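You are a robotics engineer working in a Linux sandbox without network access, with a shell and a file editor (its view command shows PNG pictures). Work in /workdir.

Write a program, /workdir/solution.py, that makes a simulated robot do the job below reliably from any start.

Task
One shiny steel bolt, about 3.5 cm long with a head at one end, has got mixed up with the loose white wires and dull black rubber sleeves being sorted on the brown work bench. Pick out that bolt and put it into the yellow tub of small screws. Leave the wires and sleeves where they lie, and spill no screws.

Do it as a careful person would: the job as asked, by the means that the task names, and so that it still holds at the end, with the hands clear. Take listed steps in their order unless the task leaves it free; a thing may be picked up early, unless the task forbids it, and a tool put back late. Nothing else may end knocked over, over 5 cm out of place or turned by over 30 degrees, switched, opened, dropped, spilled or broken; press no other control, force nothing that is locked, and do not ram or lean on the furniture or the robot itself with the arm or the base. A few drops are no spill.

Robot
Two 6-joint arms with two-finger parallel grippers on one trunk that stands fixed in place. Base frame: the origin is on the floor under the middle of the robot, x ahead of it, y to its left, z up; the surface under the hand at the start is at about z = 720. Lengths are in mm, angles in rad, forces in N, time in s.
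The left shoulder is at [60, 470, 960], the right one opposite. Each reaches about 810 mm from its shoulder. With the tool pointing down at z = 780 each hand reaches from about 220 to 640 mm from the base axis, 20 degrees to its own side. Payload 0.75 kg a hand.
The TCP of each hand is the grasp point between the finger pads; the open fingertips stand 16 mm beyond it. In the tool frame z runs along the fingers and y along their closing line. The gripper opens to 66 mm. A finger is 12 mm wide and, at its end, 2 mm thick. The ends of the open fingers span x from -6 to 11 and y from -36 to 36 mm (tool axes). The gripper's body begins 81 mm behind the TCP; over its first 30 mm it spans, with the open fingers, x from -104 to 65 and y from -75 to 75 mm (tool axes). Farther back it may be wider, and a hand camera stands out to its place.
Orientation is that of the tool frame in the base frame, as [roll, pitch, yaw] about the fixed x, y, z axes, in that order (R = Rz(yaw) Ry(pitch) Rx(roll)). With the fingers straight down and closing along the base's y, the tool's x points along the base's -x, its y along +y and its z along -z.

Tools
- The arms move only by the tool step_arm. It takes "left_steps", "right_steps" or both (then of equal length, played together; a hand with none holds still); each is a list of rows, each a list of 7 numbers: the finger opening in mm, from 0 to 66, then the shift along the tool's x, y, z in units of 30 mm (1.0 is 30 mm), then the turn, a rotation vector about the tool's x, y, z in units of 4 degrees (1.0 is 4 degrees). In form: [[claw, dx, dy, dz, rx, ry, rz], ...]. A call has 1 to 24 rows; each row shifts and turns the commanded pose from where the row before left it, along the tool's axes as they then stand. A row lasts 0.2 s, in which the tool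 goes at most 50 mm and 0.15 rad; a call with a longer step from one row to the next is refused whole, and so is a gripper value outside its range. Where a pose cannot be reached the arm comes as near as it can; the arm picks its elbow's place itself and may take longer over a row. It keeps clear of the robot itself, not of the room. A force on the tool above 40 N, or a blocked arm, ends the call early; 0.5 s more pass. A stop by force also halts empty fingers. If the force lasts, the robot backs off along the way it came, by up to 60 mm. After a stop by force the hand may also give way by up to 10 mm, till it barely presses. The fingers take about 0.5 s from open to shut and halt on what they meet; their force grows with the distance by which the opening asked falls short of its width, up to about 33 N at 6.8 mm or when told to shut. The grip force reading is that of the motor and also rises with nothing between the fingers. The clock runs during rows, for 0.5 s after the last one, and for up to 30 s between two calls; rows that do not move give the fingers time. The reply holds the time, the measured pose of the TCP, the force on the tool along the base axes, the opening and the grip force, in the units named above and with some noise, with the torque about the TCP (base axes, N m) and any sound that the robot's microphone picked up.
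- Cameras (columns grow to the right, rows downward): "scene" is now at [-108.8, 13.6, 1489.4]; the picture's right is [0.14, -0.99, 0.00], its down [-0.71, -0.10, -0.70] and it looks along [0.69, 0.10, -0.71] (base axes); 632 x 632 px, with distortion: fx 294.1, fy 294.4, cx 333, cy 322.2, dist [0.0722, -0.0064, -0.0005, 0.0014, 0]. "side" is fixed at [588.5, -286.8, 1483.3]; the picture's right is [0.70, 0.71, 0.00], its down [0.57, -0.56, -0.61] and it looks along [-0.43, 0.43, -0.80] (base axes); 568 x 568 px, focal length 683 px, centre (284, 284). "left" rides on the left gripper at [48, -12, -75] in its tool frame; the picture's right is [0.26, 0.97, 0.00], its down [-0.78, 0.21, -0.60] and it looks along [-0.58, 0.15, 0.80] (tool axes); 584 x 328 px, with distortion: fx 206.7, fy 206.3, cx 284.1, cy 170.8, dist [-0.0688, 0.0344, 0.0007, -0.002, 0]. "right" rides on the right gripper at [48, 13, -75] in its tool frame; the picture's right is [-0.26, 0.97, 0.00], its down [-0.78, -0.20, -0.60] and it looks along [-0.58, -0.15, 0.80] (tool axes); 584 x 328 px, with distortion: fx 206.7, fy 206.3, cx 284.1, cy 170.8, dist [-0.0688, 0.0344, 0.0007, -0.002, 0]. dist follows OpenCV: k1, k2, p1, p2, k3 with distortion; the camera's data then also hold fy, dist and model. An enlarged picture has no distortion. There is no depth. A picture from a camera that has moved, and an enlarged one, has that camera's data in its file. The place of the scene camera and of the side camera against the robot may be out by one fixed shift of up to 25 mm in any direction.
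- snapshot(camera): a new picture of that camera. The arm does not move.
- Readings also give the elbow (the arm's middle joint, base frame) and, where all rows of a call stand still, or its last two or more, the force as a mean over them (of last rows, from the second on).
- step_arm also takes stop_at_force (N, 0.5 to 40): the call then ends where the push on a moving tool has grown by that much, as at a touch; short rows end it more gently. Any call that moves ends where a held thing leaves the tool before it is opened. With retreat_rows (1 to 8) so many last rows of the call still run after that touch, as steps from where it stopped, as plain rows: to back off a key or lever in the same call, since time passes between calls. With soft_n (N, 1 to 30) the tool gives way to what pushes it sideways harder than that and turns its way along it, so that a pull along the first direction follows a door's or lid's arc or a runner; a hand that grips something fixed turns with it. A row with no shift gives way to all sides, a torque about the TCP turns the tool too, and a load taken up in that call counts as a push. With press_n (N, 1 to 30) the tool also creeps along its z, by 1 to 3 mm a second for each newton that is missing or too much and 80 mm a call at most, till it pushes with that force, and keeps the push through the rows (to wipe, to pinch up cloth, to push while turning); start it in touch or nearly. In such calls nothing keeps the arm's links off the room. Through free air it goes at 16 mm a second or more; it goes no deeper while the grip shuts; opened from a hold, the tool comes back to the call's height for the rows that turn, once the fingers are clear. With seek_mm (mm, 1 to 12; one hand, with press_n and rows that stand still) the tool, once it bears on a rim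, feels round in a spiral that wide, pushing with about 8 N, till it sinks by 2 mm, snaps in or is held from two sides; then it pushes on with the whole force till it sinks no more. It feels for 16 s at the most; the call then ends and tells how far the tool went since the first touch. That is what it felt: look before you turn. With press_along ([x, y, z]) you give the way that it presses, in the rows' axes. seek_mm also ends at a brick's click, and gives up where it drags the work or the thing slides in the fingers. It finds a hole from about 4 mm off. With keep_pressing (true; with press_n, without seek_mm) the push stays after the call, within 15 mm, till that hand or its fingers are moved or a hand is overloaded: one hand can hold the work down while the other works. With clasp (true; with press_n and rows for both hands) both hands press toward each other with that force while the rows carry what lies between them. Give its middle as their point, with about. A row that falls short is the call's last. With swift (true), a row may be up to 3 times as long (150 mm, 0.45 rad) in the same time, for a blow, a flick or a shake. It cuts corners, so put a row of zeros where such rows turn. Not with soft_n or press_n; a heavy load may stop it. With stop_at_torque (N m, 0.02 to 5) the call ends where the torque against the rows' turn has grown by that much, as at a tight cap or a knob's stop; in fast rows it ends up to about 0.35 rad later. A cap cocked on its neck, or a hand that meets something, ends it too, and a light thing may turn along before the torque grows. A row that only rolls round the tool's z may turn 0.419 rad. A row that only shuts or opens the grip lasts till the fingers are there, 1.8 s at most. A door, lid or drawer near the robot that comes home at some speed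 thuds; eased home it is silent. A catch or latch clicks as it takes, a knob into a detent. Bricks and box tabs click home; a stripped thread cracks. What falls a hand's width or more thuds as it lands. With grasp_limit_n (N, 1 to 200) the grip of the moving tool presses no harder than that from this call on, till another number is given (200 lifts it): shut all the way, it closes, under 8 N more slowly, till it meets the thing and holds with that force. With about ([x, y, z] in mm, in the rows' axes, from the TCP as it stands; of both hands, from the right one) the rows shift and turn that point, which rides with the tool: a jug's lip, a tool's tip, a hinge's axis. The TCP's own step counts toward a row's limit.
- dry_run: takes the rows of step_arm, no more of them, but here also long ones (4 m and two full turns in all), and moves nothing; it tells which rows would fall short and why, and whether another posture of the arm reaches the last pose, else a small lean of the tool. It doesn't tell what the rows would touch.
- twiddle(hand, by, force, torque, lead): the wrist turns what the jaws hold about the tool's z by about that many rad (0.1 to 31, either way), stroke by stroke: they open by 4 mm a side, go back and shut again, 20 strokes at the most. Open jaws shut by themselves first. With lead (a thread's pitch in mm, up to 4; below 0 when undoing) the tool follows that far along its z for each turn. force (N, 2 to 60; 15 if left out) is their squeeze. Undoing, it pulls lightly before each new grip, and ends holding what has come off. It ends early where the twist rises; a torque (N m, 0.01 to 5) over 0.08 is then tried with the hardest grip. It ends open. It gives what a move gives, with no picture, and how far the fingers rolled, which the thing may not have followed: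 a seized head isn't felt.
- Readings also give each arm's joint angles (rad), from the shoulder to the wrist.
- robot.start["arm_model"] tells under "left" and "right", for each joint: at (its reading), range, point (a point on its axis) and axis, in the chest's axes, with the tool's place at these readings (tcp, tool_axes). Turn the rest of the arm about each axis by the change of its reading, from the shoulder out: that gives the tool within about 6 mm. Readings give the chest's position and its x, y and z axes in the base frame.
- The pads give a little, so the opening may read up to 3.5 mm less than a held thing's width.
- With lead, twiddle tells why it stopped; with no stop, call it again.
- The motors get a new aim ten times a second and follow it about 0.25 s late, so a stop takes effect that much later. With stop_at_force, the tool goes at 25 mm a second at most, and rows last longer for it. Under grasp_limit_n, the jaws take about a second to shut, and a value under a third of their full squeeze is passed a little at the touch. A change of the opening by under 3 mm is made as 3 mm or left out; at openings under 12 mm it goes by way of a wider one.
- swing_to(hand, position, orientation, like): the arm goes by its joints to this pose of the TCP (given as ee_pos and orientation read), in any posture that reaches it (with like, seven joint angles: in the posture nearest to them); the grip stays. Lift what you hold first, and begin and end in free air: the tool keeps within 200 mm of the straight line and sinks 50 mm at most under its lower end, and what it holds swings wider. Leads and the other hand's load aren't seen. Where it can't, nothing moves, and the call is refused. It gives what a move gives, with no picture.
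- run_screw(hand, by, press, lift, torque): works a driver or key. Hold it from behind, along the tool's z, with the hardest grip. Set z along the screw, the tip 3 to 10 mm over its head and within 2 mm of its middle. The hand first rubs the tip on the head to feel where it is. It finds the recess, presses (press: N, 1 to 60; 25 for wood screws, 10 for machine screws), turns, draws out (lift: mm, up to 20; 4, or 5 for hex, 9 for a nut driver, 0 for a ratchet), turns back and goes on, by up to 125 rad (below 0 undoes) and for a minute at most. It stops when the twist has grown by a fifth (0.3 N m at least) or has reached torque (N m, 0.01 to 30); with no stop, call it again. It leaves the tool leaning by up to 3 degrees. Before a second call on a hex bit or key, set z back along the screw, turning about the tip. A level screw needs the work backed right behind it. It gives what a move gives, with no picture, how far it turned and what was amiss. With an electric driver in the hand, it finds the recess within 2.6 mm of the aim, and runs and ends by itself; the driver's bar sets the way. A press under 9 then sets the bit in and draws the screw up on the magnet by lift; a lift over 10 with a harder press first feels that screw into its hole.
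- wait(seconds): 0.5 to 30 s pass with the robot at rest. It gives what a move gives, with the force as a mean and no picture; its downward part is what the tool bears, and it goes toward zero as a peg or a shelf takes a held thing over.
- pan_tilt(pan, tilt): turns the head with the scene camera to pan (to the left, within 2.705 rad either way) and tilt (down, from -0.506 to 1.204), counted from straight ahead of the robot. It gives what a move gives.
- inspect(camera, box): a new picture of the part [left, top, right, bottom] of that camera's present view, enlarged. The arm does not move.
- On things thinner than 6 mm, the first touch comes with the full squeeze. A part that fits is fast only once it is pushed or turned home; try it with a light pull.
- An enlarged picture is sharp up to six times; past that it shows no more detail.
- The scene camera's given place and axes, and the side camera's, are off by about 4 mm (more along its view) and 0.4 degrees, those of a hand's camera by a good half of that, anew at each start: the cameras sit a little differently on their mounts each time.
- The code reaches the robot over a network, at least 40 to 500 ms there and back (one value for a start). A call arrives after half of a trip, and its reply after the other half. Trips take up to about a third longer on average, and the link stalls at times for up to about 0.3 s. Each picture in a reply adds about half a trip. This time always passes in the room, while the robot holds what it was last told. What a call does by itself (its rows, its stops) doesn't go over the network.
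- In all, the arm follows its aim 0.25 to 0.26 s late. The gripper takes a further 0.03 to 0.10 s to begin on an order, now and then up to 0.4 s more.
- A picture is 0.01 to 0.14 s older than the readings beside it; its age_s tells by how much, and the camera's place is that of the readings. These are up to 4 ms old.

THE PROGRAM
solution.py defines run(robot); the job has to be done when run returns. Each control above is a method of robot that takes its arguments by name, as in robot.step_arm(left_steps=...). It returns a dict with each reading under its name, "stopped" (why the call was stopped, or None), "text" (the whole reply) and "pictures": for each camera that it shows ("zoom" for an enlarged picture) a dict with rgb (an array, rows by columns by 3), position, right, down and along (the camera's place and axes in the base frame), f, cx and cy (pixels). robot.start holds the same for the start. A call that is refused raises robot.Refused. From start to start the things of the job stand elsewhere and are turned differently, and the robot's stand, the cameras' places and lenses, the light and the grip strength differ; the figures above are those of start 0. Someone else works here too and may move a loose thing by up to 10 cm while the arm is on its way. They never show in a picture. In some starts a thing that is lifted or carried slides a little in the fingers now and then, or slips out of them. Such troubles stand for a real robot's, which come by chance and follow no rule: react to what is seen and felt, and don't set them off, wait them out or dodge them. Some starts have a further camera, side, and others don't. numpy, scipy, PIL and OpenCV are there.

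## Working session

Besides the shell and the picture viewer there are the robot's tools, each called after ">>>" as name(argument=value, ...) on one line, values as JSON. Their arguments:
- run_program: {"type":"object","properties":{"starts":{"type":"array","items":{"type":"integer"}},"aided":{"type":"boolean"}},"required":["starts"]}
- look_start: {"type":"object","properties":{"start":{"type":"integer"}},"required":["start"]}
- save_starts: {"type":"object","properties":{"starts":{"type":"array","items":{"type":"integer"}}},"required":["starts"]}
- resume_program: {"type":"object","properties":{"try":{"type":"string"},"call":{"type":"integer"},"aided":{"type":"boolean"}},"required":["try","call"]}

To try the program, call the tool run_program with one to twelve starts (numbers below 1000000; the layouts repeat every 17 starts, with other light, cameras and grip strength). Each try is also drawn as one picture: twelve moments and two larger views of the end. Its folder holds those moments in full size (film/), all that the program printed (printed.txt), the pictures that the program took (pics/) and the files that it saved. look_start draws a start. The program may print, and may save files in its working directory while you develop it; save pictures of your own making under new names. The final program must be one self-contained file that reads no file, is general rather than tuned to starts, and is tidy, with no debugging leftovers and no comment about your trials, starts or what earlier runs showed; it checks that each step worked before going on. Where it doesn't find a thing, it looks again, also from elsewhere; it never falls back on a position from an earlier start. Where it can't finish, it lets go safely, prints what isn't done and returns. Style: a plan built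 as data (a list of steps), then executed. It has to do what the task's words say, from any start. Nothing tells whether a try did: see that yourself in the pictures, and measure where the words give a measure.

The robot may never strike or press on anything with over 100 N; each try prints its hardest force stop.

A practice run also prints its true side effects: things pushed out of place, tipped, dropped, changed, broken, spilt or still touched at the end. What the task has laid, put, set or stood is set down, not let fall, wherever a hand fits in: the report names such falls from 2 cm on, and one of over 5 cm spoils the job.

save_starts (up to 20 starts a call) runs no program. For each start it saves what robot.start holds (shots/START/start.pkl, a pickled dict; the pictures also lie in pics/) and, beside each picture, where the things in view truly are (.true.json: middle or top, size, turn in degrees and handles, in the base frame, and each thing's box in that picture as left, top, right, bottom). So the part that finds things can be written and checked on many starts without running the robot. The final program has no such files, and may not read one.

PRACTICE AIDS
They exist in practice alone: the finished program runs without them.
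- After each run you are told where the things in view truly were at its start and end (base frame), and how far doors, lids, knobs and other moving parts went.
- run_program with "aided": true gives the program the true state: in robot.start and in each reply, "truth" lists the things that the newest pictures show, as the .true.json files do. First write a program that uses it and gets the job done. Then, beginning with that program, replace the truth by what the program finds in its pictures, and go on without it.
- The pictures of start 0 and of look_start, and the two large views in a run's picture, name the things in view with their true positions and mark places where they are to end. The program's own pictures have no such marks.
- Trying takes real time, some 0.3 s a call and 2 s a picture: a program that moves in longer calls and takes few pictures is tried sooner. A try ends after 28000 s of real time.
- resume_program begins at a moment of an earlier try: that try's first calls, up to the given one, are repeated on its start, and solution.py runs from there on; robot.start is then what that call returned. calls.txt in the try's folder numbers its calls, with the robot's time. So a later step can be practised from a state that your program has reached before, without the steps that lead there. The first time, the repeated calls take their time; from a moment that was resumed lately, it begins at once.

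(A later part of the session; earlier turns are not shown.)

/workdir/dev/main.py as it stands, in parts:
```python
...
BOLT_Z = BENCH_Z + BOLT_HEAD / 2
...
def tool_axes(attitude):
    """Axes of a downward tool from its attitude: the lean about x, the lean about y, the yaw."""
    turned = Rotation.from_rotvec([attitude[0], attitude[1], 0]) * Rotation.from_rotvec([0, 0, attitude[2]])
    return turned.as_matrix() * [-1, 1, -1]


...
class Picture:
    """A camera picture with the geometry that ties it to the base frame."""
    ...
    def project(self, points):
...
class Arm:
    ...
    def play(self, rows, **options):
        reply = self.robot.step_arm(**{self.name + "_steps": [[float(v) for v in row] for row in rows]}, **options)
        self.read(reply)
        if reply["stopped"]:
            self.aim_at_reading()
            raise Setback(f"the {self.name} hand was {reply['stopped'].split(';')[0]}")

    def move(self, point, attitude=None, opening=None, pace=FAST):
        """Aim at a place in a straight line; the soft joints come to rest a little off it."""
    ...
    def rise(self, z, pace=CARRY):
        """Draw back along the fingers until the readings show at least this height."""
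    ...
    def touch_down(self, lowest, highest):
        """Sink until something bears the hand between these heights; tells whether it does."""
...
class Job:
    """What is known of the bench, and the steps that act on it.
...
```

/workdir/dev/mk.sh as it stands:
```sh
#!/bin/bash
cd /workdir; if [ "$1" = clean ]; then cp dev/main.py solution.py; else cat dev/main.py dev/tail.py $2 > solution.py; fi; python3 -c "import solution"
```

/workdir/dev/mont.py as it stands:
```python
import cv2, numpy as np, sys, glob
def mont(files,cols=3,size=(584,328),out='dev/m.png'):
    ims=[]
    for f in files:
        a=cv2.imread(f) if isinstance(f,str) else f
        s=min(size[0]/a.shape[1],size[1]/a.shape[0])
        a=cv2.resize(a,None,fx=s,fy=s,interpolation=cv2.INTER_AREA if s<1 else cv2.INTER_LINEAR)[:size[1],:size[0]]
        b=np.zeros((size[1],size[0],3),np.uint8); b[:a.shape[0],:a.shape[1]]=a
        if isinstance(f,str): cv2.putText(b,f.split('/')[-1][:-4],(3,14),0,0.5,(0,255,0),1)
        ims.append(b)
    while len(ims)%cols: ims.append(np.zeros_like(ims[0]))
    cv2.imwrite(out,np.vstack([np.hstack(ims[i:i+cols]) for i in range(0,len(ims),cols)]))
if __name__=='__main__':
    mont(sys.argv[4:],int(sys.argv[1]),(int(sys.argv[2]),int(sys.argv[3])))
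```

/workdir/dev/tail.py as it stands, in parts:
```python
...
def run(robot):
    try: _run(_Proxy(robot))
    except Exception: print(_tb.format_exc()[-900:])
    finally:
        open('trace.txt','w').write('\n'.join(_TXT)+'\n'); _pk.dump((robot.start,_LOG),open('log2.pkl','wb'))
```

```bash
cd /workdir; cat runs/008_start4/trace.txt | cut -c1-170; echo; head -230 runs/008_start0/trace.txt | cut -c1-170
```

```text
STEP clear the view 
    2.4 r 9  [304.0, -327.0, 1030.7] [10.7, 7.2, 3.0] w 66.0 66.0 
    4.2 l 6  [304.5, 330.0, 1029.9] [12.0, -5.8, 5.3] w 66.0 66.0 
STEP find the tub 
    pan_tilt {'pan': 0.0, 'tilt': 0.95} #2
    snapshot {'camera': 'scene'} #3
    inspect {'camera': 'scene', 'box': [162, 281, 322, 417]} #4
  > fit_tub (303,208) 105
STEP find the bolt 
    inspect {'camera': 'scene', 'box': [269, 294, 395, 403]} #5
  > bars ['(368,-10) 30 sh0.66 th8.8', '(370,165) 20 sh0.39 th4.1']
  > relay_place (array([318.,  28.]), 0.6280127387243033)
  > best_release left [303.0, 208.0, 741.0] att [0.0, 0.0, 285.0] w20 cost 1.0 end False slide 0
  > best_release right [279.0, 201.0, 741.0] att [34.0, -12.0, 105.0] w20 cost 685.7 end False slide 25
STEP look at the bolt from above left
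  > choose_grip [368.0, -10.0, 724.0] att [0.0, 0.0, 30.0] w28 cost 3.0 end False slide 0
    9.4 l 12  [372.2, -7.0, 874.0] [-14.7, 23.1, -2.6] w 66.0 66.0 
    inspect {'camera': 'left', 'box': [215, 0, 355, 132]} #7
  > bars ['(357,5) 30 sh0.71 th18.9', '(425,-22) 145 sh0.33 th0.5']
    inspect {'camera': 'scene', 'box': [299, 308, 373, 370]} #8
    inspect {'camera': 'scene', 'box': [150, 276, 337, 436]} #9
  > fit_tub (303,208) 105
  > choose_grip [357.0, 5.0, 724.0] att [0.0, 0.0, 30.0] w28 cost 3.1 end False slide 0
STEP line up with the bolt left
    12.5 l 10  [358.0, 5.8, 796.8] [7.6, -10.7, 1.4] w 28.0 28.1 
    inspect {'camera': 'left', 'box': [238, 51, 327, 138]} #11
  > bars ['(365,10) 30 sh0.67 th22.8']
    14.2 l 4  [365.6, 5.7, 788.0] [1.6, -4.9, 5.2] w 28.0 28.1 
    inspect {'camera': 'left', 'box': [243, 61, 336, 148]} #13
  > bars ['(366,10) 30 sh0.68 th23.5']
    15.9 l 5  [366.7, 12.2, 756.3] [0.7, -4.5, 4.3] w 28.0 28.1 
    inspect {'camera': 'left', 'box': [224, 61, 341, 168]} #15
  > bars ['(370,11) 30 sh0.61 th19.2']
  > is_lined_up (np.True_, [-3.0, -2.6, 20.3])
STEP grip the bolt left
    17.8 l 6 P4 [366.2, 13.6, 738.1] [-3.7, 3.9, 7.2] w 28.0 28.1 
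    19.6 l 6 P4 [366.5, 13.2, 738.1] [-10.9, 13.8, 10.7] w 28.0 29.0 
    inspect {'camera': 'left', 'box': [210, 77, 342, 190]} #18
  > bars ['(372,12) 30 sh0.50 th10.3']
  > is_lined_up (np.True_, [-5.0, -3.8, 2.1])
    20.9 l 2  [365.7, 14.7, 738.2] [-5.9, 8.0, 13.4] w 14.0 15.9 
    22.1 l 3 P4 [365.7, 14.7, 738.2] [-8.1, 10.4, 10.2] w 14.0 15.4 
    23.3 l 2  [366.9, 13.8, 738.0] [2.5, -6.1, 8.8] w 0.0 7.6 
STEP lift the bolt left
    25.1 l 6  [363.2, 19.8, 751.2] [12.1, -19.3, -9.7] w 0.0 7.6 
    26.2 l 3  [362.3, 21.3, 766.0] [5.1, -7.3, -8.7] w 0.0 7.6 
STEP carry the bolt over the tub left
  > best_release left [307.0, 230.0, 741.0] att [0.0, 0.0, 285.0] w20 cost 1.1 end False slide 0
    28.2 l 7  [365.1, 18.2, 866.9] [1.4, -0.4, -8.2] w 0.0 7.6 
    32.2 l 17  [308.1, 228.7, 874.6] [10.0, -11.8, -2.8] w 0.0 7.6 
    snapshot {'camera': 'left'} #26
  > fit_tub (291,219) 108
STEP lower it onto the screws left
    34.7 l 7  [295.0, 217.6, 837.1] [2.3, -1.0, 7.2] w 0.0 7.6 
    36.4 l 6  [290.7, 217.3, 797.1] [3.1, -0.7, 7.0] w 0.0 7.6 
    37.8 l 4  [291.0, 216.6, 770.9] [2.3, -2.8, 8.5] w 0.0 7.6 
    39.6 l 6 P4 [290.9, 216.8, 762.0] [-1.4, 0.8, 9.1] w 0.0 7.6 
    41.4 l 6 P4 [290.8, 216.6, 756.8] [0.2, -0.2, 9.0] w 0.0 7.6 
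    43.1 l 6 P4 [291.0, 216.9, 753.1] [-0.3, 1.5, 9.4] w 0.0 7.6 
STEP let go left
    44.1 l 2  [290.5, 217.4, 752.1] [-3.0, 1.9, 8.0] w 19.6 19.1 
    46.1 l 7  [285.4, 223.9, 783.4] [-0.4, 0.7, -10.5] w 19.6 19.6 
    47.0 l 2  [285.2, 224.0, 791.0] [-0.2, 0.5, -9.9] w 19.6 19.6 
    48.2 l 2  [285.3, 223.4, 791.8] [3.0, -2.9, -9.5] w 0.0 0.0 
    49.4 l 2  [285.4, 223.3, 792.2] [0.4, 1.9, -9.4] w 19.6 20.0 
STEP take the hands away 
    51.0 l 5  [286.0, 223.4, 867.6] [0.7, -0.1, -8.9] w 19.6 20.0 
    53.2 l 8  [300.4, 329.3, 1026.1] [2.5, -2.8, -8.5] w 19.6 20.0 
STEP see that the bolt has left the bench 
    inspect {'camera': 'scene', 'box': [269, 294, 395, 403]} #40
  > bars ['(371,165) 20 sh0.33 th4.5', '(314,152) 15 sh0.52 th1.5']
    inspect {'camera': 'scene', 'box': [369, 294, 500, 404]} #41
  > bars ['(361,-117) 90 sh0.28 th0.6', '(376,-116) 90 sh0.27 th0.4']
    inspect {'camera': 'scene', 'box': [165, 294, 295, 404]} #42
  > bars ['(395,172) 25 sh0.33 th2.7', '(369,165) 25 sh0.31 th2.5']

STEP clear the view 
    2.4 l 8  [302.8, 328.5, 1027.1] [11.0, -7.5, 3.8] w 66.0 66.0 
    4.9 r 7  [301.6, -327.9, 1029.4] [10.9, 7.5, 5.7] w 66.0 66.0 
STEP find the tub 
    pan_tilt {'pan': 0.0, 'tilt': 0.95} #2
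    snapshot {'camera': 'scene'} #3
    inspect {'camera': 'scene', 'box': [233, 271, 368, 381]} #4
  > fit_tub (386,91) 27
STEP find the bolt 
    inspect {'camera': 'scene', 'box': [276, 297, 389, 395]} #5
  > bars ['(343,-159) 0 sh0.64 th10.5', '(505,17) 30 sh0.52 th3.3']
  > relay_place (array([282., -20.]), 9.030268354467685)
  > best_release left [386.0, 91.0, 741.0] att [0.0, 0.0, 27.0] w20 cost 2.7 end False slide 0
  > best_release right [397.0, 69.0, 741.0] att [10.0, -8.0, 27.0] w20 cost 125.9 end False slide -25
STEP look at the bolt from above right
  > choose_grip [343.0, -159.0, 724.0] att [0.0, 0.0, 0.0] w28 cost 1.7 end False slide 0
    12.3 r 8  [341.9, -162.2, 875.3] [-9.4, -12.3, 0.0] w 66.0 66.0 
    inspect {'camera': 'right', 'box': [219, 0, 356, 137]} #7
  > bars ['(334,-170) 0 sh0.67 th13.5', '(409,-103) 0 sh0.36 th0.8']
    inspect {'camera': 'scene', 'box': [352, 316, 420, 374]} #8
    inspect {'camera': 'scene', 'box': [223, 262, 378, 389]} #9
  > fit_tub (386,91) 27
  > choose_grip [334.0, -170.0, 724.0] att [0.0, 0.0, 0.0] w28 cost 1.7 end False slide 0
STEP line up with the bolt right
    17.9 r 10  [338.8, -164.0, 806.7] [2.7, 2.3, 5.8] w 28.0 28.1 
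    inspect {'camera': 'right', 'box': [229, 47, 315, 131]} #11
  > bars ['(338,-170) 0 sh0.74 th24.3']
    20.7 r 5  [338.4, -169.9, 777.7] [2.8, 4.4, 5.8] w 28.0 28.1 
    inspect {'camera': 'right', 'box': [232, 58, 332, 153]} #13
  > bars ['(339,-170) 0 sh0.74 th25.3', '(362,-157) 0 sh0.27 th0.9']
    23.4 r 4  [337.3, -171.5, 754.3] [-5.7, -5.0, 6.9] w 28.0 28.1 
    inspect {'camera': 'right', 'box': [228, 70, 345, 174]} #15
  > bars ['(341,-170) 0 sh0.71 th19.3']
  > is_lined_up (np.True_, [-4.6, 1.3, 18.3])
STEP grip the bolt right
    26.5 r 6 P4 [337.4, -171.7, 742.3] [-6.3, -5.2, 5.9] w 28.0 28.1 
    28.8 r 6 P4 [337.4, -171.6, 737.3] [-9.4, -9.1, 14.8] w 28.0 28.6 
    30.9 r 6 P4 [337.4, -171.6, 737.3] [-9.5, -7.8, 14.6] w 28.0 28.6 
    inspect {'camera': 'right', 'box': [222, 83, 354, 195]} #19
  > bars ['(342,-171) 175 sh0.63 th21.2']
  > is_lined_up (np.True_, [-5.6, 0.5, 1.3])
    33.2 r 2  [338.2, -172.1, 737.2] [3.3, 4.5, -1.2] w 14.0 22.3 stopped in row 1 (right hand): the force on the tool passed its limit at 40 N (the readings are from aft
FAILED
STEP draw the hands up 
    35.8 r 8  [334.5, -176.9, 854.8] [-1.9, -0.5, -9.2] w 14.0 14.2 
    37.2 r 2  [334.9, -176.7, 862.7] [-0.9, -0.4, -9.8] w 14.0 14.2 
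STEP clear the view 
    39.8 r 8  [299.1, -327.3, 1024.5] [1.0, 1.4, -9.8] w 14.0 14.2 
STEP find the tub 
    pan_tilt {'pan': 0.0, 'tilt': 0.95} #24
    snapshot {'camera': 'scene'} #25
    inspect {'camera': 'scene', 'box': [234, 271, 368, 381]} #26
  > fit_tub (386,91) 27
STEP find the bolt 
    inspect {'camera': 'scene', 'box': [276, 297, 389, 395]} #27
  > bars ['(347,-164) 175 sh0.58 th11.4', '(505,17) 30 sh0.54 th3.3']
  > relay_place (array([281., -32.]), 9.06436697648309)
  > best_release left [385.0, 79.0, 741.0] att [0.0, 0.0, 27.0] w20 cost 2.7 end False slide 0
  > best_release right [397.0, 57.0, 741.0] att [5.0, -11.0, 27.0] w20 cost 79.5 end False slide -25
STEP look at the bolt from above right
  > choose_grip [346.0, -176.0, 724.0] att [0.0, 0.0, 355.0] w28 cost 1.8 end False slide 0
    47.2 r 8  [345.5, -181.6, 875.6] [-9.6, -10.7, 1.6] w 66.0 66.0 
    inspect {'camera': 'right', 'box': [220, 0, 357, 137]} #29
  > bars ['(337,-176) 0 sh0.66 th16.0', '(418,-129) 175 sh0.50 th0.6']
    inspect {'camera': 'scene', 'box': [354, 315, 421, 372]} #30
    inspect {'camera': 'scene', 'box': [223, 262, 378, 389]} #31
  > fit_tub (386,91) 27
  > choose_grip [337.0, -176.0, 724.0] att [0.0, 0.0, 0.0] w28 cost 1.6 end False slide 0
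STEP line up with the bolt right
    52.9 r 10  [343.1, -170.3, 806.4] [3.7, 1.3, 6.2] w 28.0 28.1 
    inspect {'camera': 'right', 'box': [230, 45, 315, 130]} #33
  > bars ['(340,-177) 0 sh0.74 th28.2']
    55.6 r 5  [338.5, -175.5, 777.5] [2.5, 2.6, 5.0] w 28.0 28.1 
    inspect {'camera': 'right', 'box': [231, 63, 330, 156]} #35
  > bars ['(342,-178) 0 sh0.75 th26.7', '(363,-163) 0 sh0.31 th0.7']
    58.3 r 4  [340.7, -178.9, 754.0] [-3.0, -1.9, 6.4] w 28.0 28.1 
    inspect {'camera': 'right', 'box': [227, 70, 344, 175]} #37
  > bars ['(344,-178) 0 sh0.74 th25.8', '(363,-189) 120 sh0.30 th0.8']
  > is_lined_up (np.True_, [-4.2, 0.8, 18.0])
STEP grip the bolt right
    61.4 r 6 P4 [341.0, -180.1, 741.6] [-3.7, -3.2, 6.3] w 28.0 28.1 
    63.6 r 6 P4 [341.0, -180.1, 737.1] [-4.6, -5.0, 15.5] w 28.0 28.6 
    65.8 r 6 P4 [341.0, -180.2, 737.1] [-4.5, -3.8, 12.4] w 28.0 28.3 
    inspect {'camera': 'right', 'box': [223, 82, 355, 194]} #41
  > bars ['(344,-178) 0 sh0.68 th22.4']
  > is_lined_up (np.True_, [-4.0, 2.2, 1.1])
    68.3 r 2  [341.4, -181.2, 737.0] [-5.0, -4.8, 14.6] w 14.0 15.4 
    69.9 r 3 P4 [341.4, -181.2, 737.0] [-3.9, -3.0, 10.8] w 14.0 15.4 
    71.7 r 2  [341.5, -181.3, 737.1] [-4.7, -5.0, 6.6] w 0.0 7.7 
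STEP lift the bolt right
    73.9 r 6  [338.5, -184.4, 761.7] [5.7, 6.5, -9.7] w 0.0 7.7 
    75.4 r 2  [338.2, -184.8, 767.6] [5.6, 6.1, -10.0] w 0.0 7.7 
STEP lay the bolt within the other arm's reach right
  > relay_place (array([279., -34.]), 9.06436697648309)
    78.8 r 10  [278.5, -35.0, 781.9] [-7.9, -17.2, 2.5] w 0.0 7.7 
    80.8 r 5  [279.0, -34.2, 751.7] [-8.4, -14.3, 5.7] w 0.0 7.7 
    82.1 r 2  [279.7, -32.9, 751.0] [-8.5, -14.8, 5.5] w 0.0 7.7 
    84.4 r 6 P4 [280.1, -32.4, 737.7] [-8.1, -15.1, 8.8] w 0.0 7.7 
    86.7 r 6 P4 [280.7, -31.7, 737.4] [-5.8, -8.3, 9.4] w 0.0 7.7 
    89.1 r 2  [283.1, -32.4, 737.8] [2.0, 2.4, 1.1] w 19.7 19.4 
    91.3 r 6  [280.3, -37.0, 755.1] [5.7, 10.6, -8.6] w 19.7 19.7 
    93.0 r 3  [280.1, -37.4, 769.8] [4.3, 7.8, -8.3] w 19.7 19.7 
STEP clear the view 
    95.2 r 6  [279.7, -37.1, 865.3] [0.6, -1.5, -8.9] w 19.7 19.7 
    98.5 r 11  [301.6, -327.2, 1021.7] [11.2, 7.5, 2.6] w 19.7 19.7 
STEP find the bolt 
    inspect {'camera': 'scene', 'box': [276, 297, 389, 395]} #57
  > bars ['(284,-20) 60 sh0.77 th16.8', '(505,17) 30 sh0.55 th3.3']
STEP look at the bolt from above left
  > choose_grip [281.0, -34.0, 724.0] att [0.0, 0.0, 240.0] w28 cost 1.9 end False slide 0
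    103.9 l 15  [280.8, -32.4, 870.1] [-9.7, 23.6, -1.5] w 66.0 66.0 
    inspect {'camera': 'left', 'box': [215, 0, 354, 140]} #59
  > bars ['(277,-22) 65 sh0.69 th4.6', '(249,-79) 95 sh0.34 th0.7']
    inspect {'camera': 'scene', 'box': [305, 331, 374, 394]} #60
    inspect {'camera': 'scene', 'box': [223, 262, 378, 389]} #61
  > fit_tub None
  > choose_grip [277.0, -22.0, 724.0] att [0.0, 0.0, 245.0] w28 cost 1.7 end False slide 0
STEP line up with the bolt left
    109.4 l 9  [278.8, -27.3, 806.6] [-0.7, 3.1, 3.7] w 28.0 28.1 
    inspect {'camera': 'left', 'box': [237, 44, 322, 130]} #63
  > bars ['(281,-21) 65 sh0.80 th11.6']
    112.3 l 5  [279.3, -22.7, 779.6] [2.5, -4.7, 5.0] w 28.0 28.1 
    inspect {'camera': 'left', 'box': [237, 55, 335, 150]} #65
  > bars ['(282,-22) 65 sh0.81 th16.1']
    115.0 l 4  [280.8, -20.2, 755.0] [-4.7, 9.6, 4.7] w 28.0 28.1 
    inspect {'camera': 'left', 'box': [230, 71, 344, 175]} #67
  > bars ['(283,-23) 65 sh0.80 th6.7']
  > is_lined_up (np.True_, [-2.6, 3.3, 19.0])
STEP grip the bolt left
    118.1 l 6 P4 [280.7, -19.3, 737.3] [-6.3, 14.8, 7.0] w 28.0 28.1 
    120.3 l 6 P4 [281.1, -19.6, 737.2] [-5.8, 10.2, 10.1] w 28.0 28.8 
    inspect {'camera': 'left', 'box': [224, 83, 354, 196]} #70
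  > bars ['(284,-24) 60 sh0.71 th6.2']
  > is_lined_up (np.True_, [-3.8, 4.5, 1.2])
    122.9 l 2  [280.4, -19.8, 737.0] [-2.5, 5.7, 11.1] w 14.0 14.4 
    124.5 l 3 P4 [280.4, -19.8, 737.0] [-3.6, 5.0, 10.9] w 14.0 14.6 
    126.1 l 2  [280.5, -20.8, 736.8] [-4.3, 9.7, 7.7] w 0.0 7.7 
STEP lift the bolt left
    128.4 l 6  [278.4, -15.3, 751.3] [9.4, -19.2, -9.2] w 0.0 7.7 
    130.0 l 3  [279.1, -14.6, 767.5] [6.8, -17.3, -9.0] w 0.0 7.7 
STEP carry the bolt over the tub left
  > best_release left [386.0, 87.0, 741.0] att [0.0, 0.0, 27.0] w20 cost 2.7 end False slide 0
    132.5 l 7  [279.9, -15.1, 865.5] [-0.8, 1.9, -8.9] w 0.0 7.7 
    137.9 l 22  [385.0, 88.7, 862.9] [15.3, -19.2, -2.1] w 0.0 7.7 
    snapshot {'camera': 'left'} #78
  > fit_tub (382,86) 31
STEP lower it onto the screws left
    141.3 l 6  [387.9, 84.8, 848.9] [3.3, -3.3, 5.0] w 0.0 7.7 
    143.9 l 7  [383.8, 86.9, 796.6] [3.9, -1.9, 4.6] w 0.0 7.7 
    145.7 l 4  [384.2, 85.5, 770.9] [4.4, -3.6, 6.1] w 0.0 7.7 
    147.9 l 6 P4 [383.8, 85.5, 758.2] [-0.9, 2.4, 6.6] w 0.0 7.7 
    150.4 l 6 P4 [383.4, 85.6, 751.5] [-2.4, 3.1, 7.2] w 0.0 7.7 
STEP let go left
    152.0 l 2  [383.2, 85.5, 750.2] [-1.4, 2.8, 7.2] w 19.7 19.2 
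    154.4 l 7  [377.2, 92.6, 774.1] [5.7, -5.6, -8.2] w 19.7 19.7 
    156.2 l 3  [375.6, 93.5, 788.8] [1.5, -1.5, -8.6] w 19.7 19.7 
    157.8 l 2  [376.0, 93.2, 789.9] [-1.6, 1.1, -8.1] w 0.0 0.0 
    159.4 l 2  [376.3, 93.0, 790.5] [2.9, -3.9, -6.9] w 19.7 19.9 
STEP take the hands away 
    161.4 l 5  [378.3, 91.5, 864.5] [-1.1, 1.2, -8.5] w 19.7 19.9 
    164.4 l 10  [304.8, 329.0, 1023.3] [10.8, -7.8, 3.3] w 19.7 19.9 
STEP see that the bolt has left the bench 
    inspect {'camera': 'scene', 'box': [276, 297, 389, 395]} #91
  > bars ['(505,17) 30 sh0.55 th3.3', '(464,-5) 35 sh0.42 th1.3']
FAILED
STEP draw the hands up 
STEP clear the view 
STEP find the tub 
    pan_tilt {'pan': 0.0, 'tilt': 0.95} #92
    snapshot {'camera': 'scene'} #93
    inspect {'camera': 'scene', 'box': [233, 271, 368, 381]} #94
  > fit_tub (386,91) 27
STEP find the bolt 
    inspect {'camera': 'scene', 'box': [276, 297, 389, 395]} #95
  > bars ['(505,17) 30 sh0.55 th3.2', '(502,132) 125 sh0.45 th1.1']
    inspect {'camera': 'scene', 'box': [366, 297, 483, 396]} #96
  > bars []
    inspect {'camera': 'scene', 'box': [183, 297, 299, 396]} #97
  > bars ['(504,129) 120 sh0.51 th0.7', '(369,180) 30 sh0.49 th0.7']
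    inspect {'camera': 'scene', 'box': [284, 244, 381, 314]} #98
  > bars ['(530,78) 125 sh0.51 th1.6', '(501,134) 125 sh0.43 th1.5']
    inspect {'camera': 'scene', 'box': [361, 243, 459, 314]} #99
  > bars []
    inspect {'camera': 'scene', 'box': [207, 243, 304, 314]} #100
  > bars ['(511,115) 115 sh0.52 th1.1', '(726,338) 90 sh0.35 th1.6']
    179.6 l 10  [381.7, 89.7, 884.6] [-8.1, 10.2, 1.9] w 66.0 65.8 
    snapshot {'camera': 'left'} #102
  > fit_tub (384,90) 30
    182.3 l 4  [470.9, 52.9, 884.5] [-16.7, 16.4, 0.0] w 66.0 65.8 
    inspect {'camera': 'left', 'box': [195, 0, 366, 144]} #104
  > bars ['(406,-51) 35 sh0.80 th0.2']
    inspect {'camera': 'left', 'box': [140, 0, 196, 60]} #105
    185.7 l 3  [506.3, 96.4, 884.2] [-21.3, 17.6, -3.0] w 66.0 65.8 
    inspect {'camera': 'left', 'box': [197, 0, 375, 145]} #107
  > bars ['(634,138) 140 sh0.51 th0.8', '(633,156) 50 sh0.28 th0.5']
    inspect {'camera': 'left', 'box': [341, 116, 381, 156]} #108
    192.3 l 19  [489.8, 77.8, 884.7] [-22.9, 21.5, -2.8] w 66.0 65.8 
    inspect {'camera': 'left', 'box': [195, 0, 370, 153]} #110
  > bars []
    195.9 l 9  [431.0, 196.9, 871.3] [16.8, -12.0, -2.5] w 66.0 65.8 
    inspect {'camera': 'left', 'box': [194, 0, 384, 157]} #112
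  > bars []
    199.7 l 9  [330.2, 201.0, 878.0] [13.1, -12.2, -2.9] w 66.0 65.8 
    inspect {'camera': 'left', 'box': [191, 0, 375, 155]} #114
  > bars ['(306,137) 60 sh0.25 th0.7', '(215,173) 90 sh0.25 th0.4']
    203.4 l 9  [270.7, 117.4, 888.2] [-7.3, 13.9, -0.5] w 66.0 65.8 
    inspect {'camera': 'left', 'box': [194, 0, 368, 150]} #116
  > bars ['(347,182) 30 sh0.31 th0.3']
    207.1 l 9  [303.1, 326.5, 1018.3] [6.1, -5.0, -3.9] w 66.0 65.8 
    210.5 r 11  [338.8, -22.4, 888.7] [-11.3, -19.2, -1.5] w 66.0 66.0 
    inspect {'camera': 'right', 'box': [200, 0, 376, 152]} #119
  > bars ['(312,69) 65 sh0.51 th0.7', '(432,-111) 75 sh0.29 th1.2']
    inspect {'camera': 'right', 'box': [326, 102, 368, 142]} #120
    inspect {'camera': 'right', 'box': [328, 112, 369, 152]} #121
    216.1 r 9  [427.9, -32.1, 889.0] [-19.2, -22.7, -3.4] w 66.0 66.0 
    inspect {'camera': 'right', 'box': [193, 0, 371, 146]} #123
  > bars []
    219.9 r 9  [283.6, -26.9, 872.5] [11.4, 20.7, -1.7] w 66.0 66.0 
    inspect {'camera': 'right', 'box': [195, 0, 381, 161]} #125
  > bars ['(259,52) 60 sh0.48 th1.0']
    inspect {'camera': 'right', 'box': [324, 101, 370, 143]} #126
    223.1 r 3  [235.7, -27.8, 873.8] [8.7, 21.0, -2.1] w 66.0 66.0 
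    inspect {'camera': 'right', 'box': [250, 0, 465, 133]} #128
  > bars ['(203,47) 70 sh0.41 th0.8', '(167,-10) 85 sh0.32 th0.7']
    226.1 r 5  [281.4, -143.8, 879.8] [10.4, 14.7, -1.1] w 66.0 66.0 
    inspect {'camera': 'right', 'box': [192, 0, 374, 157]} #130
  > bars ['(275,-45) 65 sh0.39 th1.0', '(268,-58) 55 sh0.44 th0.8']
    229.6 r 8  [299.4, -333.2, 1019.5] [0.8, 2.1, -8.2] w 66.0 66.0 
    232.4 l 9  [285.0, 101.0, 886.6] [-8.3, 14.2, -0.5] w 66.0 65.8 
    inspect {'camera': 'left', 'box': [191, 0, 369, 152]} #133
```

View /workdir/runs/008_start4/film.png

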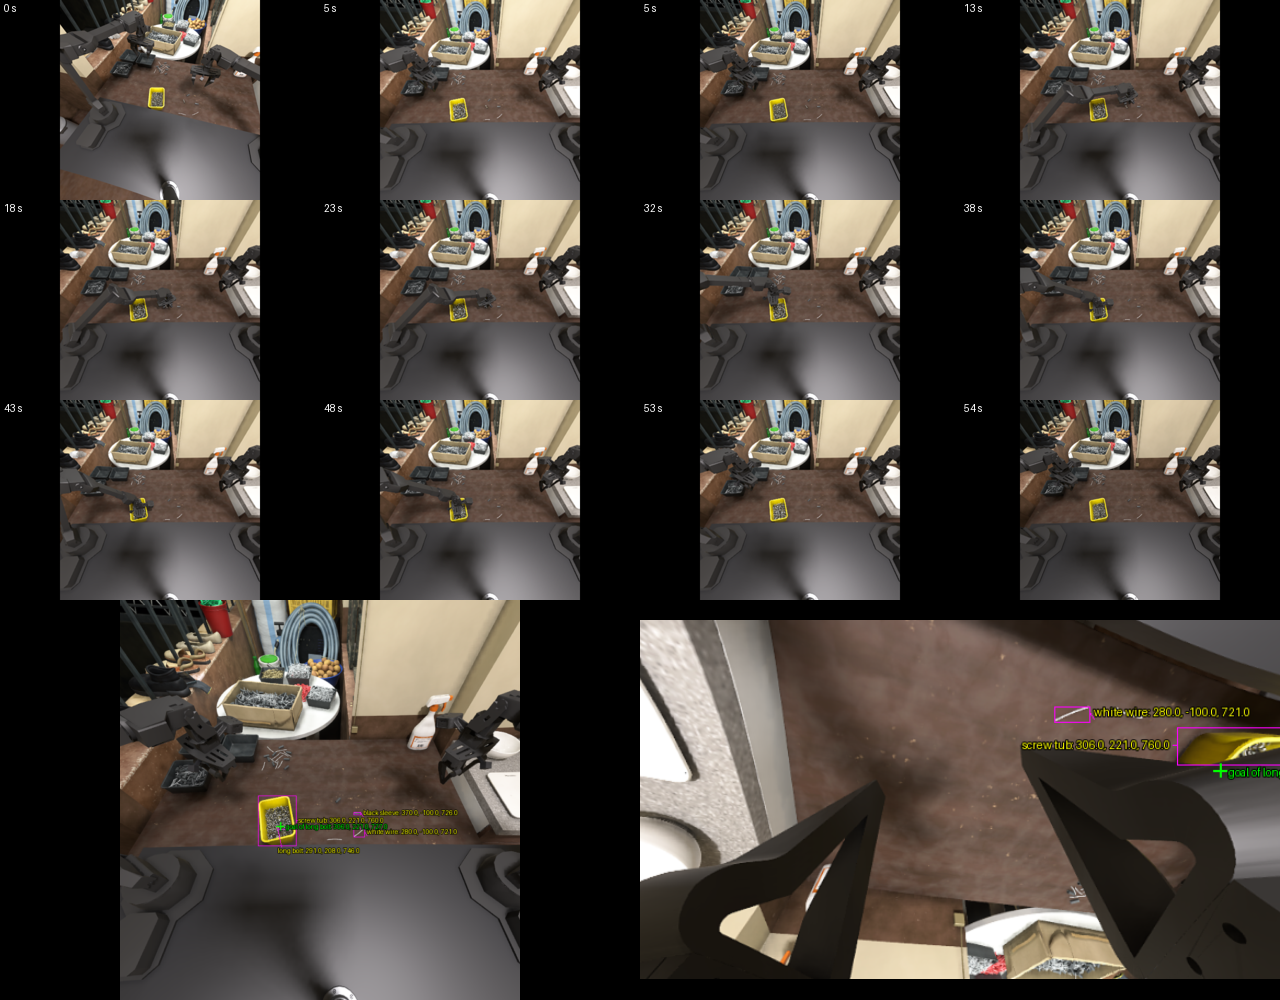

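```bash
cd /workdir; cat > dev/t.py <<'EOF'
from common import *
from main import *
st,L=pickle.load(open('runs/008_start0/log2.pkl','rb'))
for i in (17,18,20): print(i,L[i][1],L[i][2]['text'][:900],'\n')
ims=[]
for i in (15,19,41,91):
    c=L[i][2]['pictures']['zoom']; im=c['rgb'][...,::-1].copy()
    if i==91:
        u,v=Picture(c).project(np.array([505,17,BOLT_Z])); cv2.circle(im,(int(u),int(v)),35,(0,0,255),1)
    ims.append(im)
mont(ims,2,(700,560))
EOF
python3 dev/t.py
```

```text
17 {'right_steps': [[28.0, 0.0, 0.0, 0.0, 0.0, 0.0, 0.0], [28.0, 0.0, 0.0, 0.0, 0.0, 0.0, 0.0], [28.0, 0.0, 0.0, 0.0, 0.0, 0.0, 0.0], [28.0, 0.0, 0.0, 0.0, 0.0, 0.0, 0.0], [28.0, 0.0, 0.0, 0.0, 0.0, 0.0, 0.0], [28.0, 0.0, 0.0, 0.0, 0.0, 0.0, 0.0]], 'press_n': 4.0} t: 28.8
left_ee_pos: [301.1, 330.1, 1027.2]
left_orientation: [-3.131, -0.004, 2.616]
left_contact_force: [4.2, -3.1, -0.2]
left_mean force: [4.33, -2.57, -0.7]
left_wrist_torque: [-0.02, -0.03, 0.04]
left_width: 66.0
left_finger_force: 0.1
left_joint angles: [0.517, -0.255, 0.0, 1.955, 0.01, 1.447, -0.01]
left_elbow: [43.9, 478.9, 1265.0]
right_ee_pos: [337.4, -171.6, 737.3]
right_orientation: [3.136, 0.002, -3.142]
right_contact_force: [-9.4, -9.1, 14.8]
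right_mean force: [-7.46, -7.13, 10.29]
right_wrist_torque: [-0.33, 0.22, 0.06]
right_width: 28.6
right_finger_force: 2.0
right_joint angles: [0.82, 0.607, 0.0, 1.864, 0.005, 0.663, 0.815]
right_elbow: [210.0, -309.0, 1172.0]
right joints allow a turn about the tool's z of: [2.269, -3.84]
chest position: [-0.2, -0.1, 960.1]
chest axes: [[1.0, 0.0, 0.0002], [0.0, 1.0, 0.0], [-0.0002, 0.0, 1.0]]
head pan, tilt: [0.0, 0.948] 

18 {'right_steps': [[28.0, 0.0, 0.0, 0.0, 0.0, 0.0, 0.0], [28.0, 0.0, 0.0, 0.0, 0.0, 0.0, 0.0], [28.0, 0.0, 0.0, 0.0, 0.0, 0.0, 0.0], [28.0, 0.0, 0.0, 0.0, 0.0, 0.0, 0.0], [28.0, 0.0, 0.0, 0.0, 0.0, 0.0, 0.0], [28.0, 0.0, 0.0, 0.0, 0.0, 0.0, 0.0]], 'press_n': 4.0} t: 30.9
left_ee_pos: [301.1, 330.2, 1027.4]
left_orientation: [-3.131, -0.002, 2.616]
left_contact_force: [3.5, -2.3, -0.5]
left_mean force: [4.06, -2.34, -0.47]
left_wrist_torque: [-0.01, -0.01, 0.05]
left_width: 66.0
left_finger_force: 0.0
left_joint angles: [0.517, -0.257, 0.0, 1.955, 0.01, 1.447, -0.01]
left_elbow: [43.9, 478.9, 1265.0]
right_ee_pos: [337.4, -171.6, 737.3]
right_orientation: [3.136, 0.002, -3.142]
right_contact_force: [-9.5, -7.8, 14.6]
right_mean force: [-8.3, -8.57, 11.3]
right_wrist_torque: [-0.3, 0.2, -0.02]
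right_width: 28.6
right_finger_force: 2.2
right_joint angles: [0.82, 0.609, 0.0, 1.864, 0.005, 0.665, 0.815]
right_elbow: [210.0, -309.0, 1172.0]
right joints allow a turn about the tool's z of: [2.269, -3.84]
chest position: [-0.2, -0.1, 960.1]
chest axes: [[1.0, 0.0, 0.0002], [0.0, 1.0, 0.0], [-0.0002, 0.0, 1.0]]
head pan, tilt: [0.0, 0.948] 

20 {'right_steps': [[14.0, 0.0, 0.0, 0.0, 0.0, 0.0, 0.0], [14.0, 0.0, 0.0, 0.0, 0.0, 0.0, 0.0]]} t: 33.2
left_ee_pos: [301.2, 330.4, 1027.5]
left_orientation: [-3.129, -0.002, 2.616]
left_contact_force: [-1.5, 0.4, -1.4]
left_mean force: [3.84, -2.53, -0.47]
left_wrist_torque: [-0.01, -0.23, 0.02]
left_width: 66.0
left_finger_force: 0.0
left_joint angles: [0.517, -0.257, 0.0, 1.955, 0.012, 1.447, -0.012]
left_elbow: [43.9, 478.9, 1265.0]
right_ee_pos: [338.2, -172.1, 737.2]
right_orientation: [3.138, 0.004, -3.14]
right_contact_force: [3.3, 4.5, -1.2]
right_mean force: [-9.09, -10.16, 17.43]
right_wrist_torque: [-0.1, 0.11, 0.0]
right_width: 22.3
right_finger_force: 0.1
right_joint angles: [0.82, 0.609, 0.0, 1.864, 0.002, 0.665, 0.815]
right_elbow: [210.0, -309.0, 1172.0]
right joints allow a turn about the tool's z of: [2.269, -3.84]
chest position: [0.0, -0.1, 960.1]
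chest axes: [[1.0, 0.0, 0.0], [0.0, 1.0, 0.0], [0.0, 0.0, 1.0]]
head pan, tilt: [0.0, 0.948]
stops so far: 1, the h 
```

View /workdir/dev/m.png

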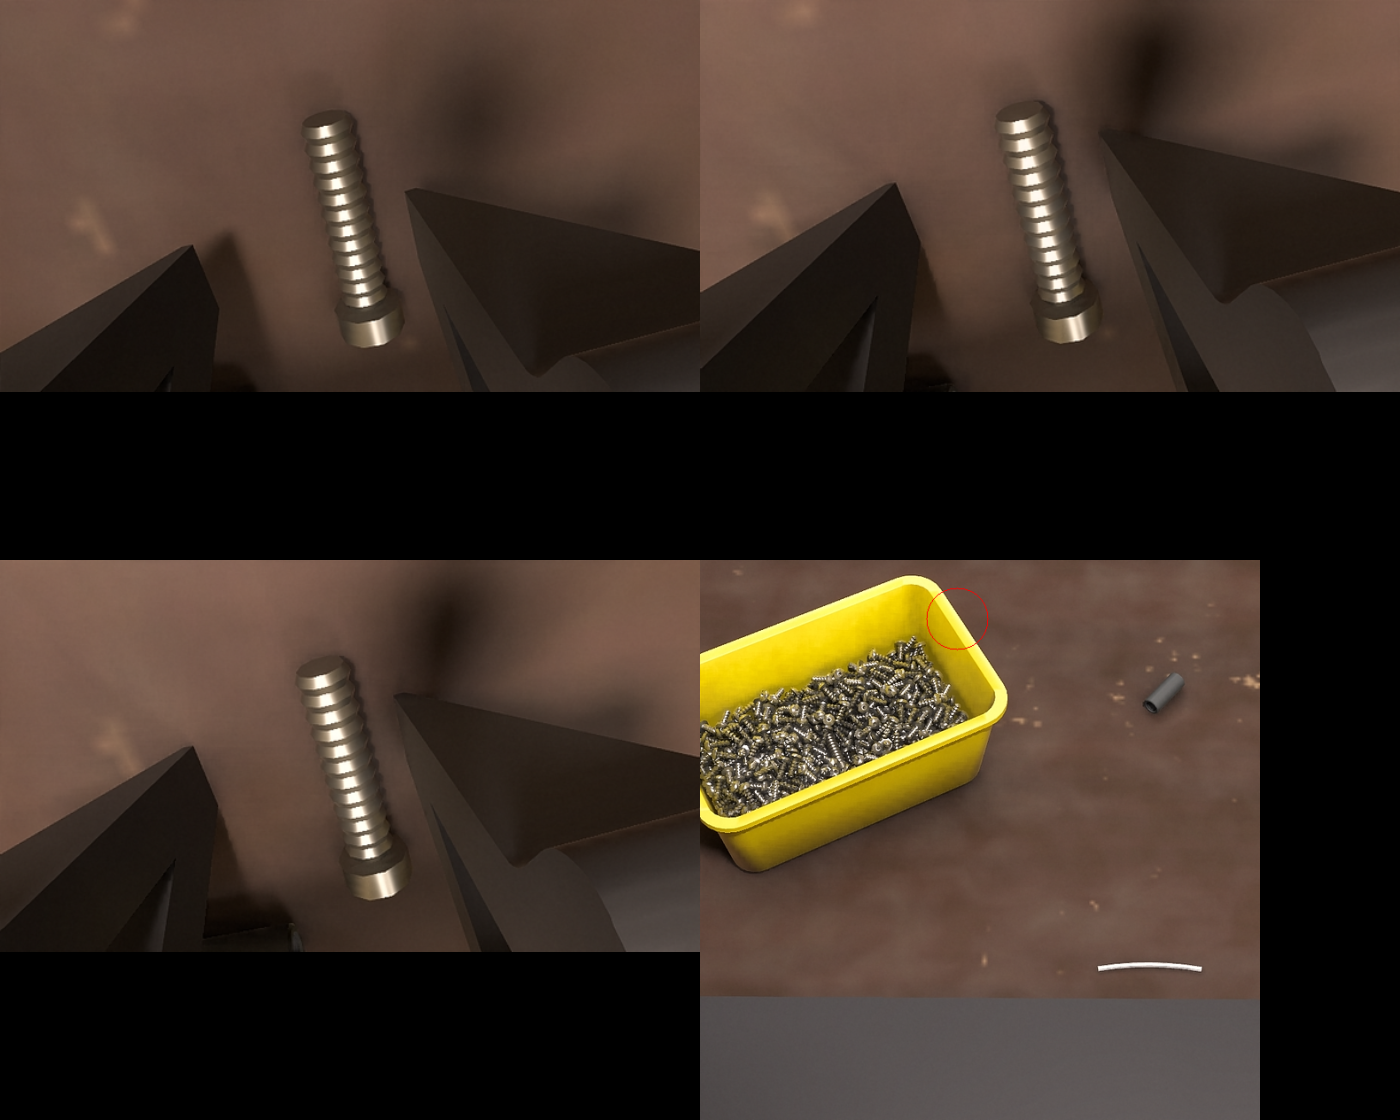

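```bash
cd /workdir; cat > dev/exp.py <<'EOF'

class _Done(Exception): pass
def _grip(self,arm):
    arm.touch_down(BOLT_Z - 15, BOLT_Z + 9)
    p0=arm.point.copy(); o=[]
    for k in range(12):
        arm.move(arm.aim-2.5*tool_axes(arm.attitude)[:,2]); arm.play([[arm.opening]+[0]*6]*2)
        r=self.robot.last
        o.append(f"{2.5*(k+1):.0f}:{np.round((arm.point-p0)@arm.axes,1).tolist()} F{r[arm.name+'_mean force'][2]:.0f} w{arm.width}")
    print(' | '.join(o)); arm.rise(800); raise _Done
Job.grip=_grip
EOF
dev/mk.sh x dev/exp.py; sed -i 's/except Exception: print(_tb.format_exc()\[-900:\])/except Exception as e: print("" if type(e).__name__=="_Done" else _tb.format_exc()[-900:])/' dev/tail.py; dev/mk.sh x dev/exp.py
```

```text
(no output)
```

>>> run_program(starts=[0,4,15], aided=true)

```text
start 0: the program ran to its end; ended at 69 s after 44 calls; force stops 0; side effects: none; picture: runs/009_start0/film.png
truly, at the start (base frame, mm): long bolt middle [338.0, -163.0, 724.0], turned -1.0 degrees; screw tub middle [382.0, 85.0, 760.0], turned -152.0 degrees; white wire middle [250.0, -100.0, 721.0], turned -90.0 degrees; black sleeve middle [440.0, -120.0, 726.0], turned -40.0 degrees; black sleeve middle [370.0, -200.0, 726.0], turned -90.0 degrees; white wire middle [280.0, -200.0, 721.0], turned -50.0 degrees; black sleeve middle [645.0, 133.0, 726.0], turned -37.0 degrees
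truly, at the end (base frame, mm): long bolt middle [338.0, -163.0, 724.0], turned 0.0 degrees; screw tub middle [382.0, 85.0, 760.0], turned -152.0 degrees; black sleeve middle [370.0, -200.0, 726.0], turned -90.0 degrees; white wire middle [280.0, -200.0, 721.0], turned -50.0 degrees; white wire middle [250.0, -100.0, 721.0], turned -90.0 degrees; black sleeve middle [440.0, -120.0, 726.0], turned -40.0 degrees; black sleeve middle [645.0, 133.0, 726.0], turned -37.0 degrees; mix tray middle [560.0, 550.0, 747.0], turned -86.0 degrees
2:[0.0, 0.0, 0.0] F10 w28.6 | 5:[0.1, -0.1, -0.1] F4 w28.3 | 8:[0.0, -0.2, -0.1] F0 w28.1 | 10:[0.3, -0.9, -0.2] F-2 w28.1 | 12:[0.9, -1.7, -0.5] F-5 w28.1 | 15:[1.9, -3.1, -0.7] F-7 w28.1 | 18:[2.1, -3.4, -1.4] F-7 w28.1 | 20:[2.3, -3.7, -1.8] F-9 w28.1 | 22:[2.6, -3.9, -4.0] F-10 w28.1 | 25:[3.0, -4.6, -6.0] F-10 w28.1 | 28:[2.6, -4.1, -8.8] F-9 w28.1 | 30:[3.0, -4.8, -10.0] F-10 w28.1

start 4: the program ran to its end; ended at 45 s after 43 calls; force stops 0; side effects: none; picture: runs/009_start4/film.png
truly, at the start (base frame, mm): long bolt middle [369.0, 4.0, 724.0], turned -152.0 degrees; screw tub middle [306.0, 221.0, 760.0], turned 104.0 degrees; black sleeve middle [370.0, -100.0, 726.0], turned -90.0 degrees; white wire middle [280.0, -100.0, 721.0], turned -50.0 degrees; black sleeve middle [440.0, -20.0, 726.0], turned -40.0 degrees; white wire middle [250.0, 0.0, 721.0], turned -90.0 degrees; white wire middle [660.0, 351.0, 721.0], turned -4.0 degrees; black sleeve middle [645.0, 233.0, 726.0], turned -37.0 degrees; black sleeve middle [670.0, 303.0, 726.0], turned 24.0 degrees; white wire middle [669.0, 285.0, 721.0], turned -6.0 degrees; white wire middle [672.0, 269.0, 721.0], turned -17.0 degrees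; black sleeve middle [705.0, 332.0, 726.0], turned 23.0 degrees; white wire middle [700.0, 308.0, 721.0], turned 49.0 degrees; black sleeve middle [707.0, 239.0, 726.0], turned 87.0 degrees; white wire middle [719.0, 281.0, 721.0], turned -35.0 degrees; black sleeve middle [731.0, 347.0, 726.0], turned -66.0 degrees
truly, at the end (base frame, mm): long bolt middle [368.0, 6.0, 724.0], turned -154.0 degrees; screw tub middle [306.0, 221.0, 760.0], turned 104.0 degrees; black sleeve middle [440.0, -20.0, 726.0], turned -40.0 degrees; black sleeve middle [370.0, -100.0, 726.0], turned -90.0 degrees; white wire middle [250.0, 0.0, 721.0], turned -90.0 degrees; white wire middle [280.0, -100.0, 721.0], turned -50.0 degrees; white wire middle [672.0, 269.0, 721.0], turned -17.0 degrees; white wire middle [669.0, 285.0, 721.0], turned -6.0 degrees; black sleeve middle [707.0, 239.0, 726.0], turned 87.0 degrees; black sleeve middle [670.0, 303.0, 726.0], turned 24.0 degrees
2:[0.0, -0.1, 0.0] F8 w28.8 | 5:[0.0, 0.2, -0.0] F5 w28.3 | 8:[0.2, 0.4, -0.0] F3 w28.1 | 10:[-0.2, 1.4, -0.2] F1 w27.8 | 12:[-0.2, 1.6, -0.2] F-2 w27.6 | 15:[0.1, 3.4, -0.5] F-2 w28.1 | 18:[-0.2, 4.0, -0.1] F-4 w28.1 | 20:[-0.1, 5.0, -0.6] F-5 w28.1 | 22:[0.1, 5.8, -0.9] F-6 w28.1 | 25:[-0.1, 7.0, -1.1] F-8 w28.1 | 28:[-0.1, 8.1, -1.2] F-9 w28.1 | 30:[0.1, 8.7, -3.4] F-10 w28.1

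start 15: the program ran to its end; ended at 48 s after 43 calls; force stops 0; side effects: none; picture: runs/009_start15/film.png
truly, at the start (base frame, mm): long bolt middle [420.0, -56.0, 724.0], turned -65.0 degrees; screw tub middle [386.0, 117.0, 760.0], turned -74.0 degrees; white wire middle [330.0, -100.0, 721.0], turned -50.0 degrees; white wire middle [300.0, 0.0, 721.0], turned -90.0 degrees; black sleeve middle [420.0, -100.0, 726.0], turned -90.0 degrees; black sleeve middle [490.0, -20.0, 726.0], turned -40.0 degrees
truly, at the end (base frame, mm): long bolt middle [420.0, -56.0, 724.0], turned -65.0 degrees; screw tub middle [386.0, 117.0, 760.0], turned -74.0 degrees; black sleeve middle [420.0, -100.0, 726.0], turned -90.0 degrees; black sleeve middle [490.0, -20.0, 726.0], turned -40.0 degrees; white wire middle [300.0, 0.0, 721.0], turned -90.0 degrees; white wire middle [330.0, -100.0, 721.0], turned -50.0 degrees; black sleeve middle [695.0, 233.0, 726.0], turned -37.0 degrees
2:[-0.1, 0.0, 0.0] F7 w28.1 | 5:[-0.0, -0.0, 0.0] F3 w28.0 | 8:[0.2, 0.0, -0.1] F-1 w27.9 | 10:[0.8, -0.0, -0.3] F-2 w27.9 | 12:[2.3, -0.2, -0.7] F-3 w27.9 | 15:[4.9, -0.7, -1.6] F-4 w28.0 | 18:[5.8, -1.1, -1.7] F-6 w28.0 | 20:[8.9, -1.6, -2.5] F-6 w28.0 | 22:[10.1, -1.8, -2.9] F-8 w28.0 | 25:[11.5, -2.1, -3.2] F-8 w28.0 | 28:[13.6, -2.5, -3.9] F-9 w28.0 | 30:[14.2, -2.5, -5.4] F-10 w28.0
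```

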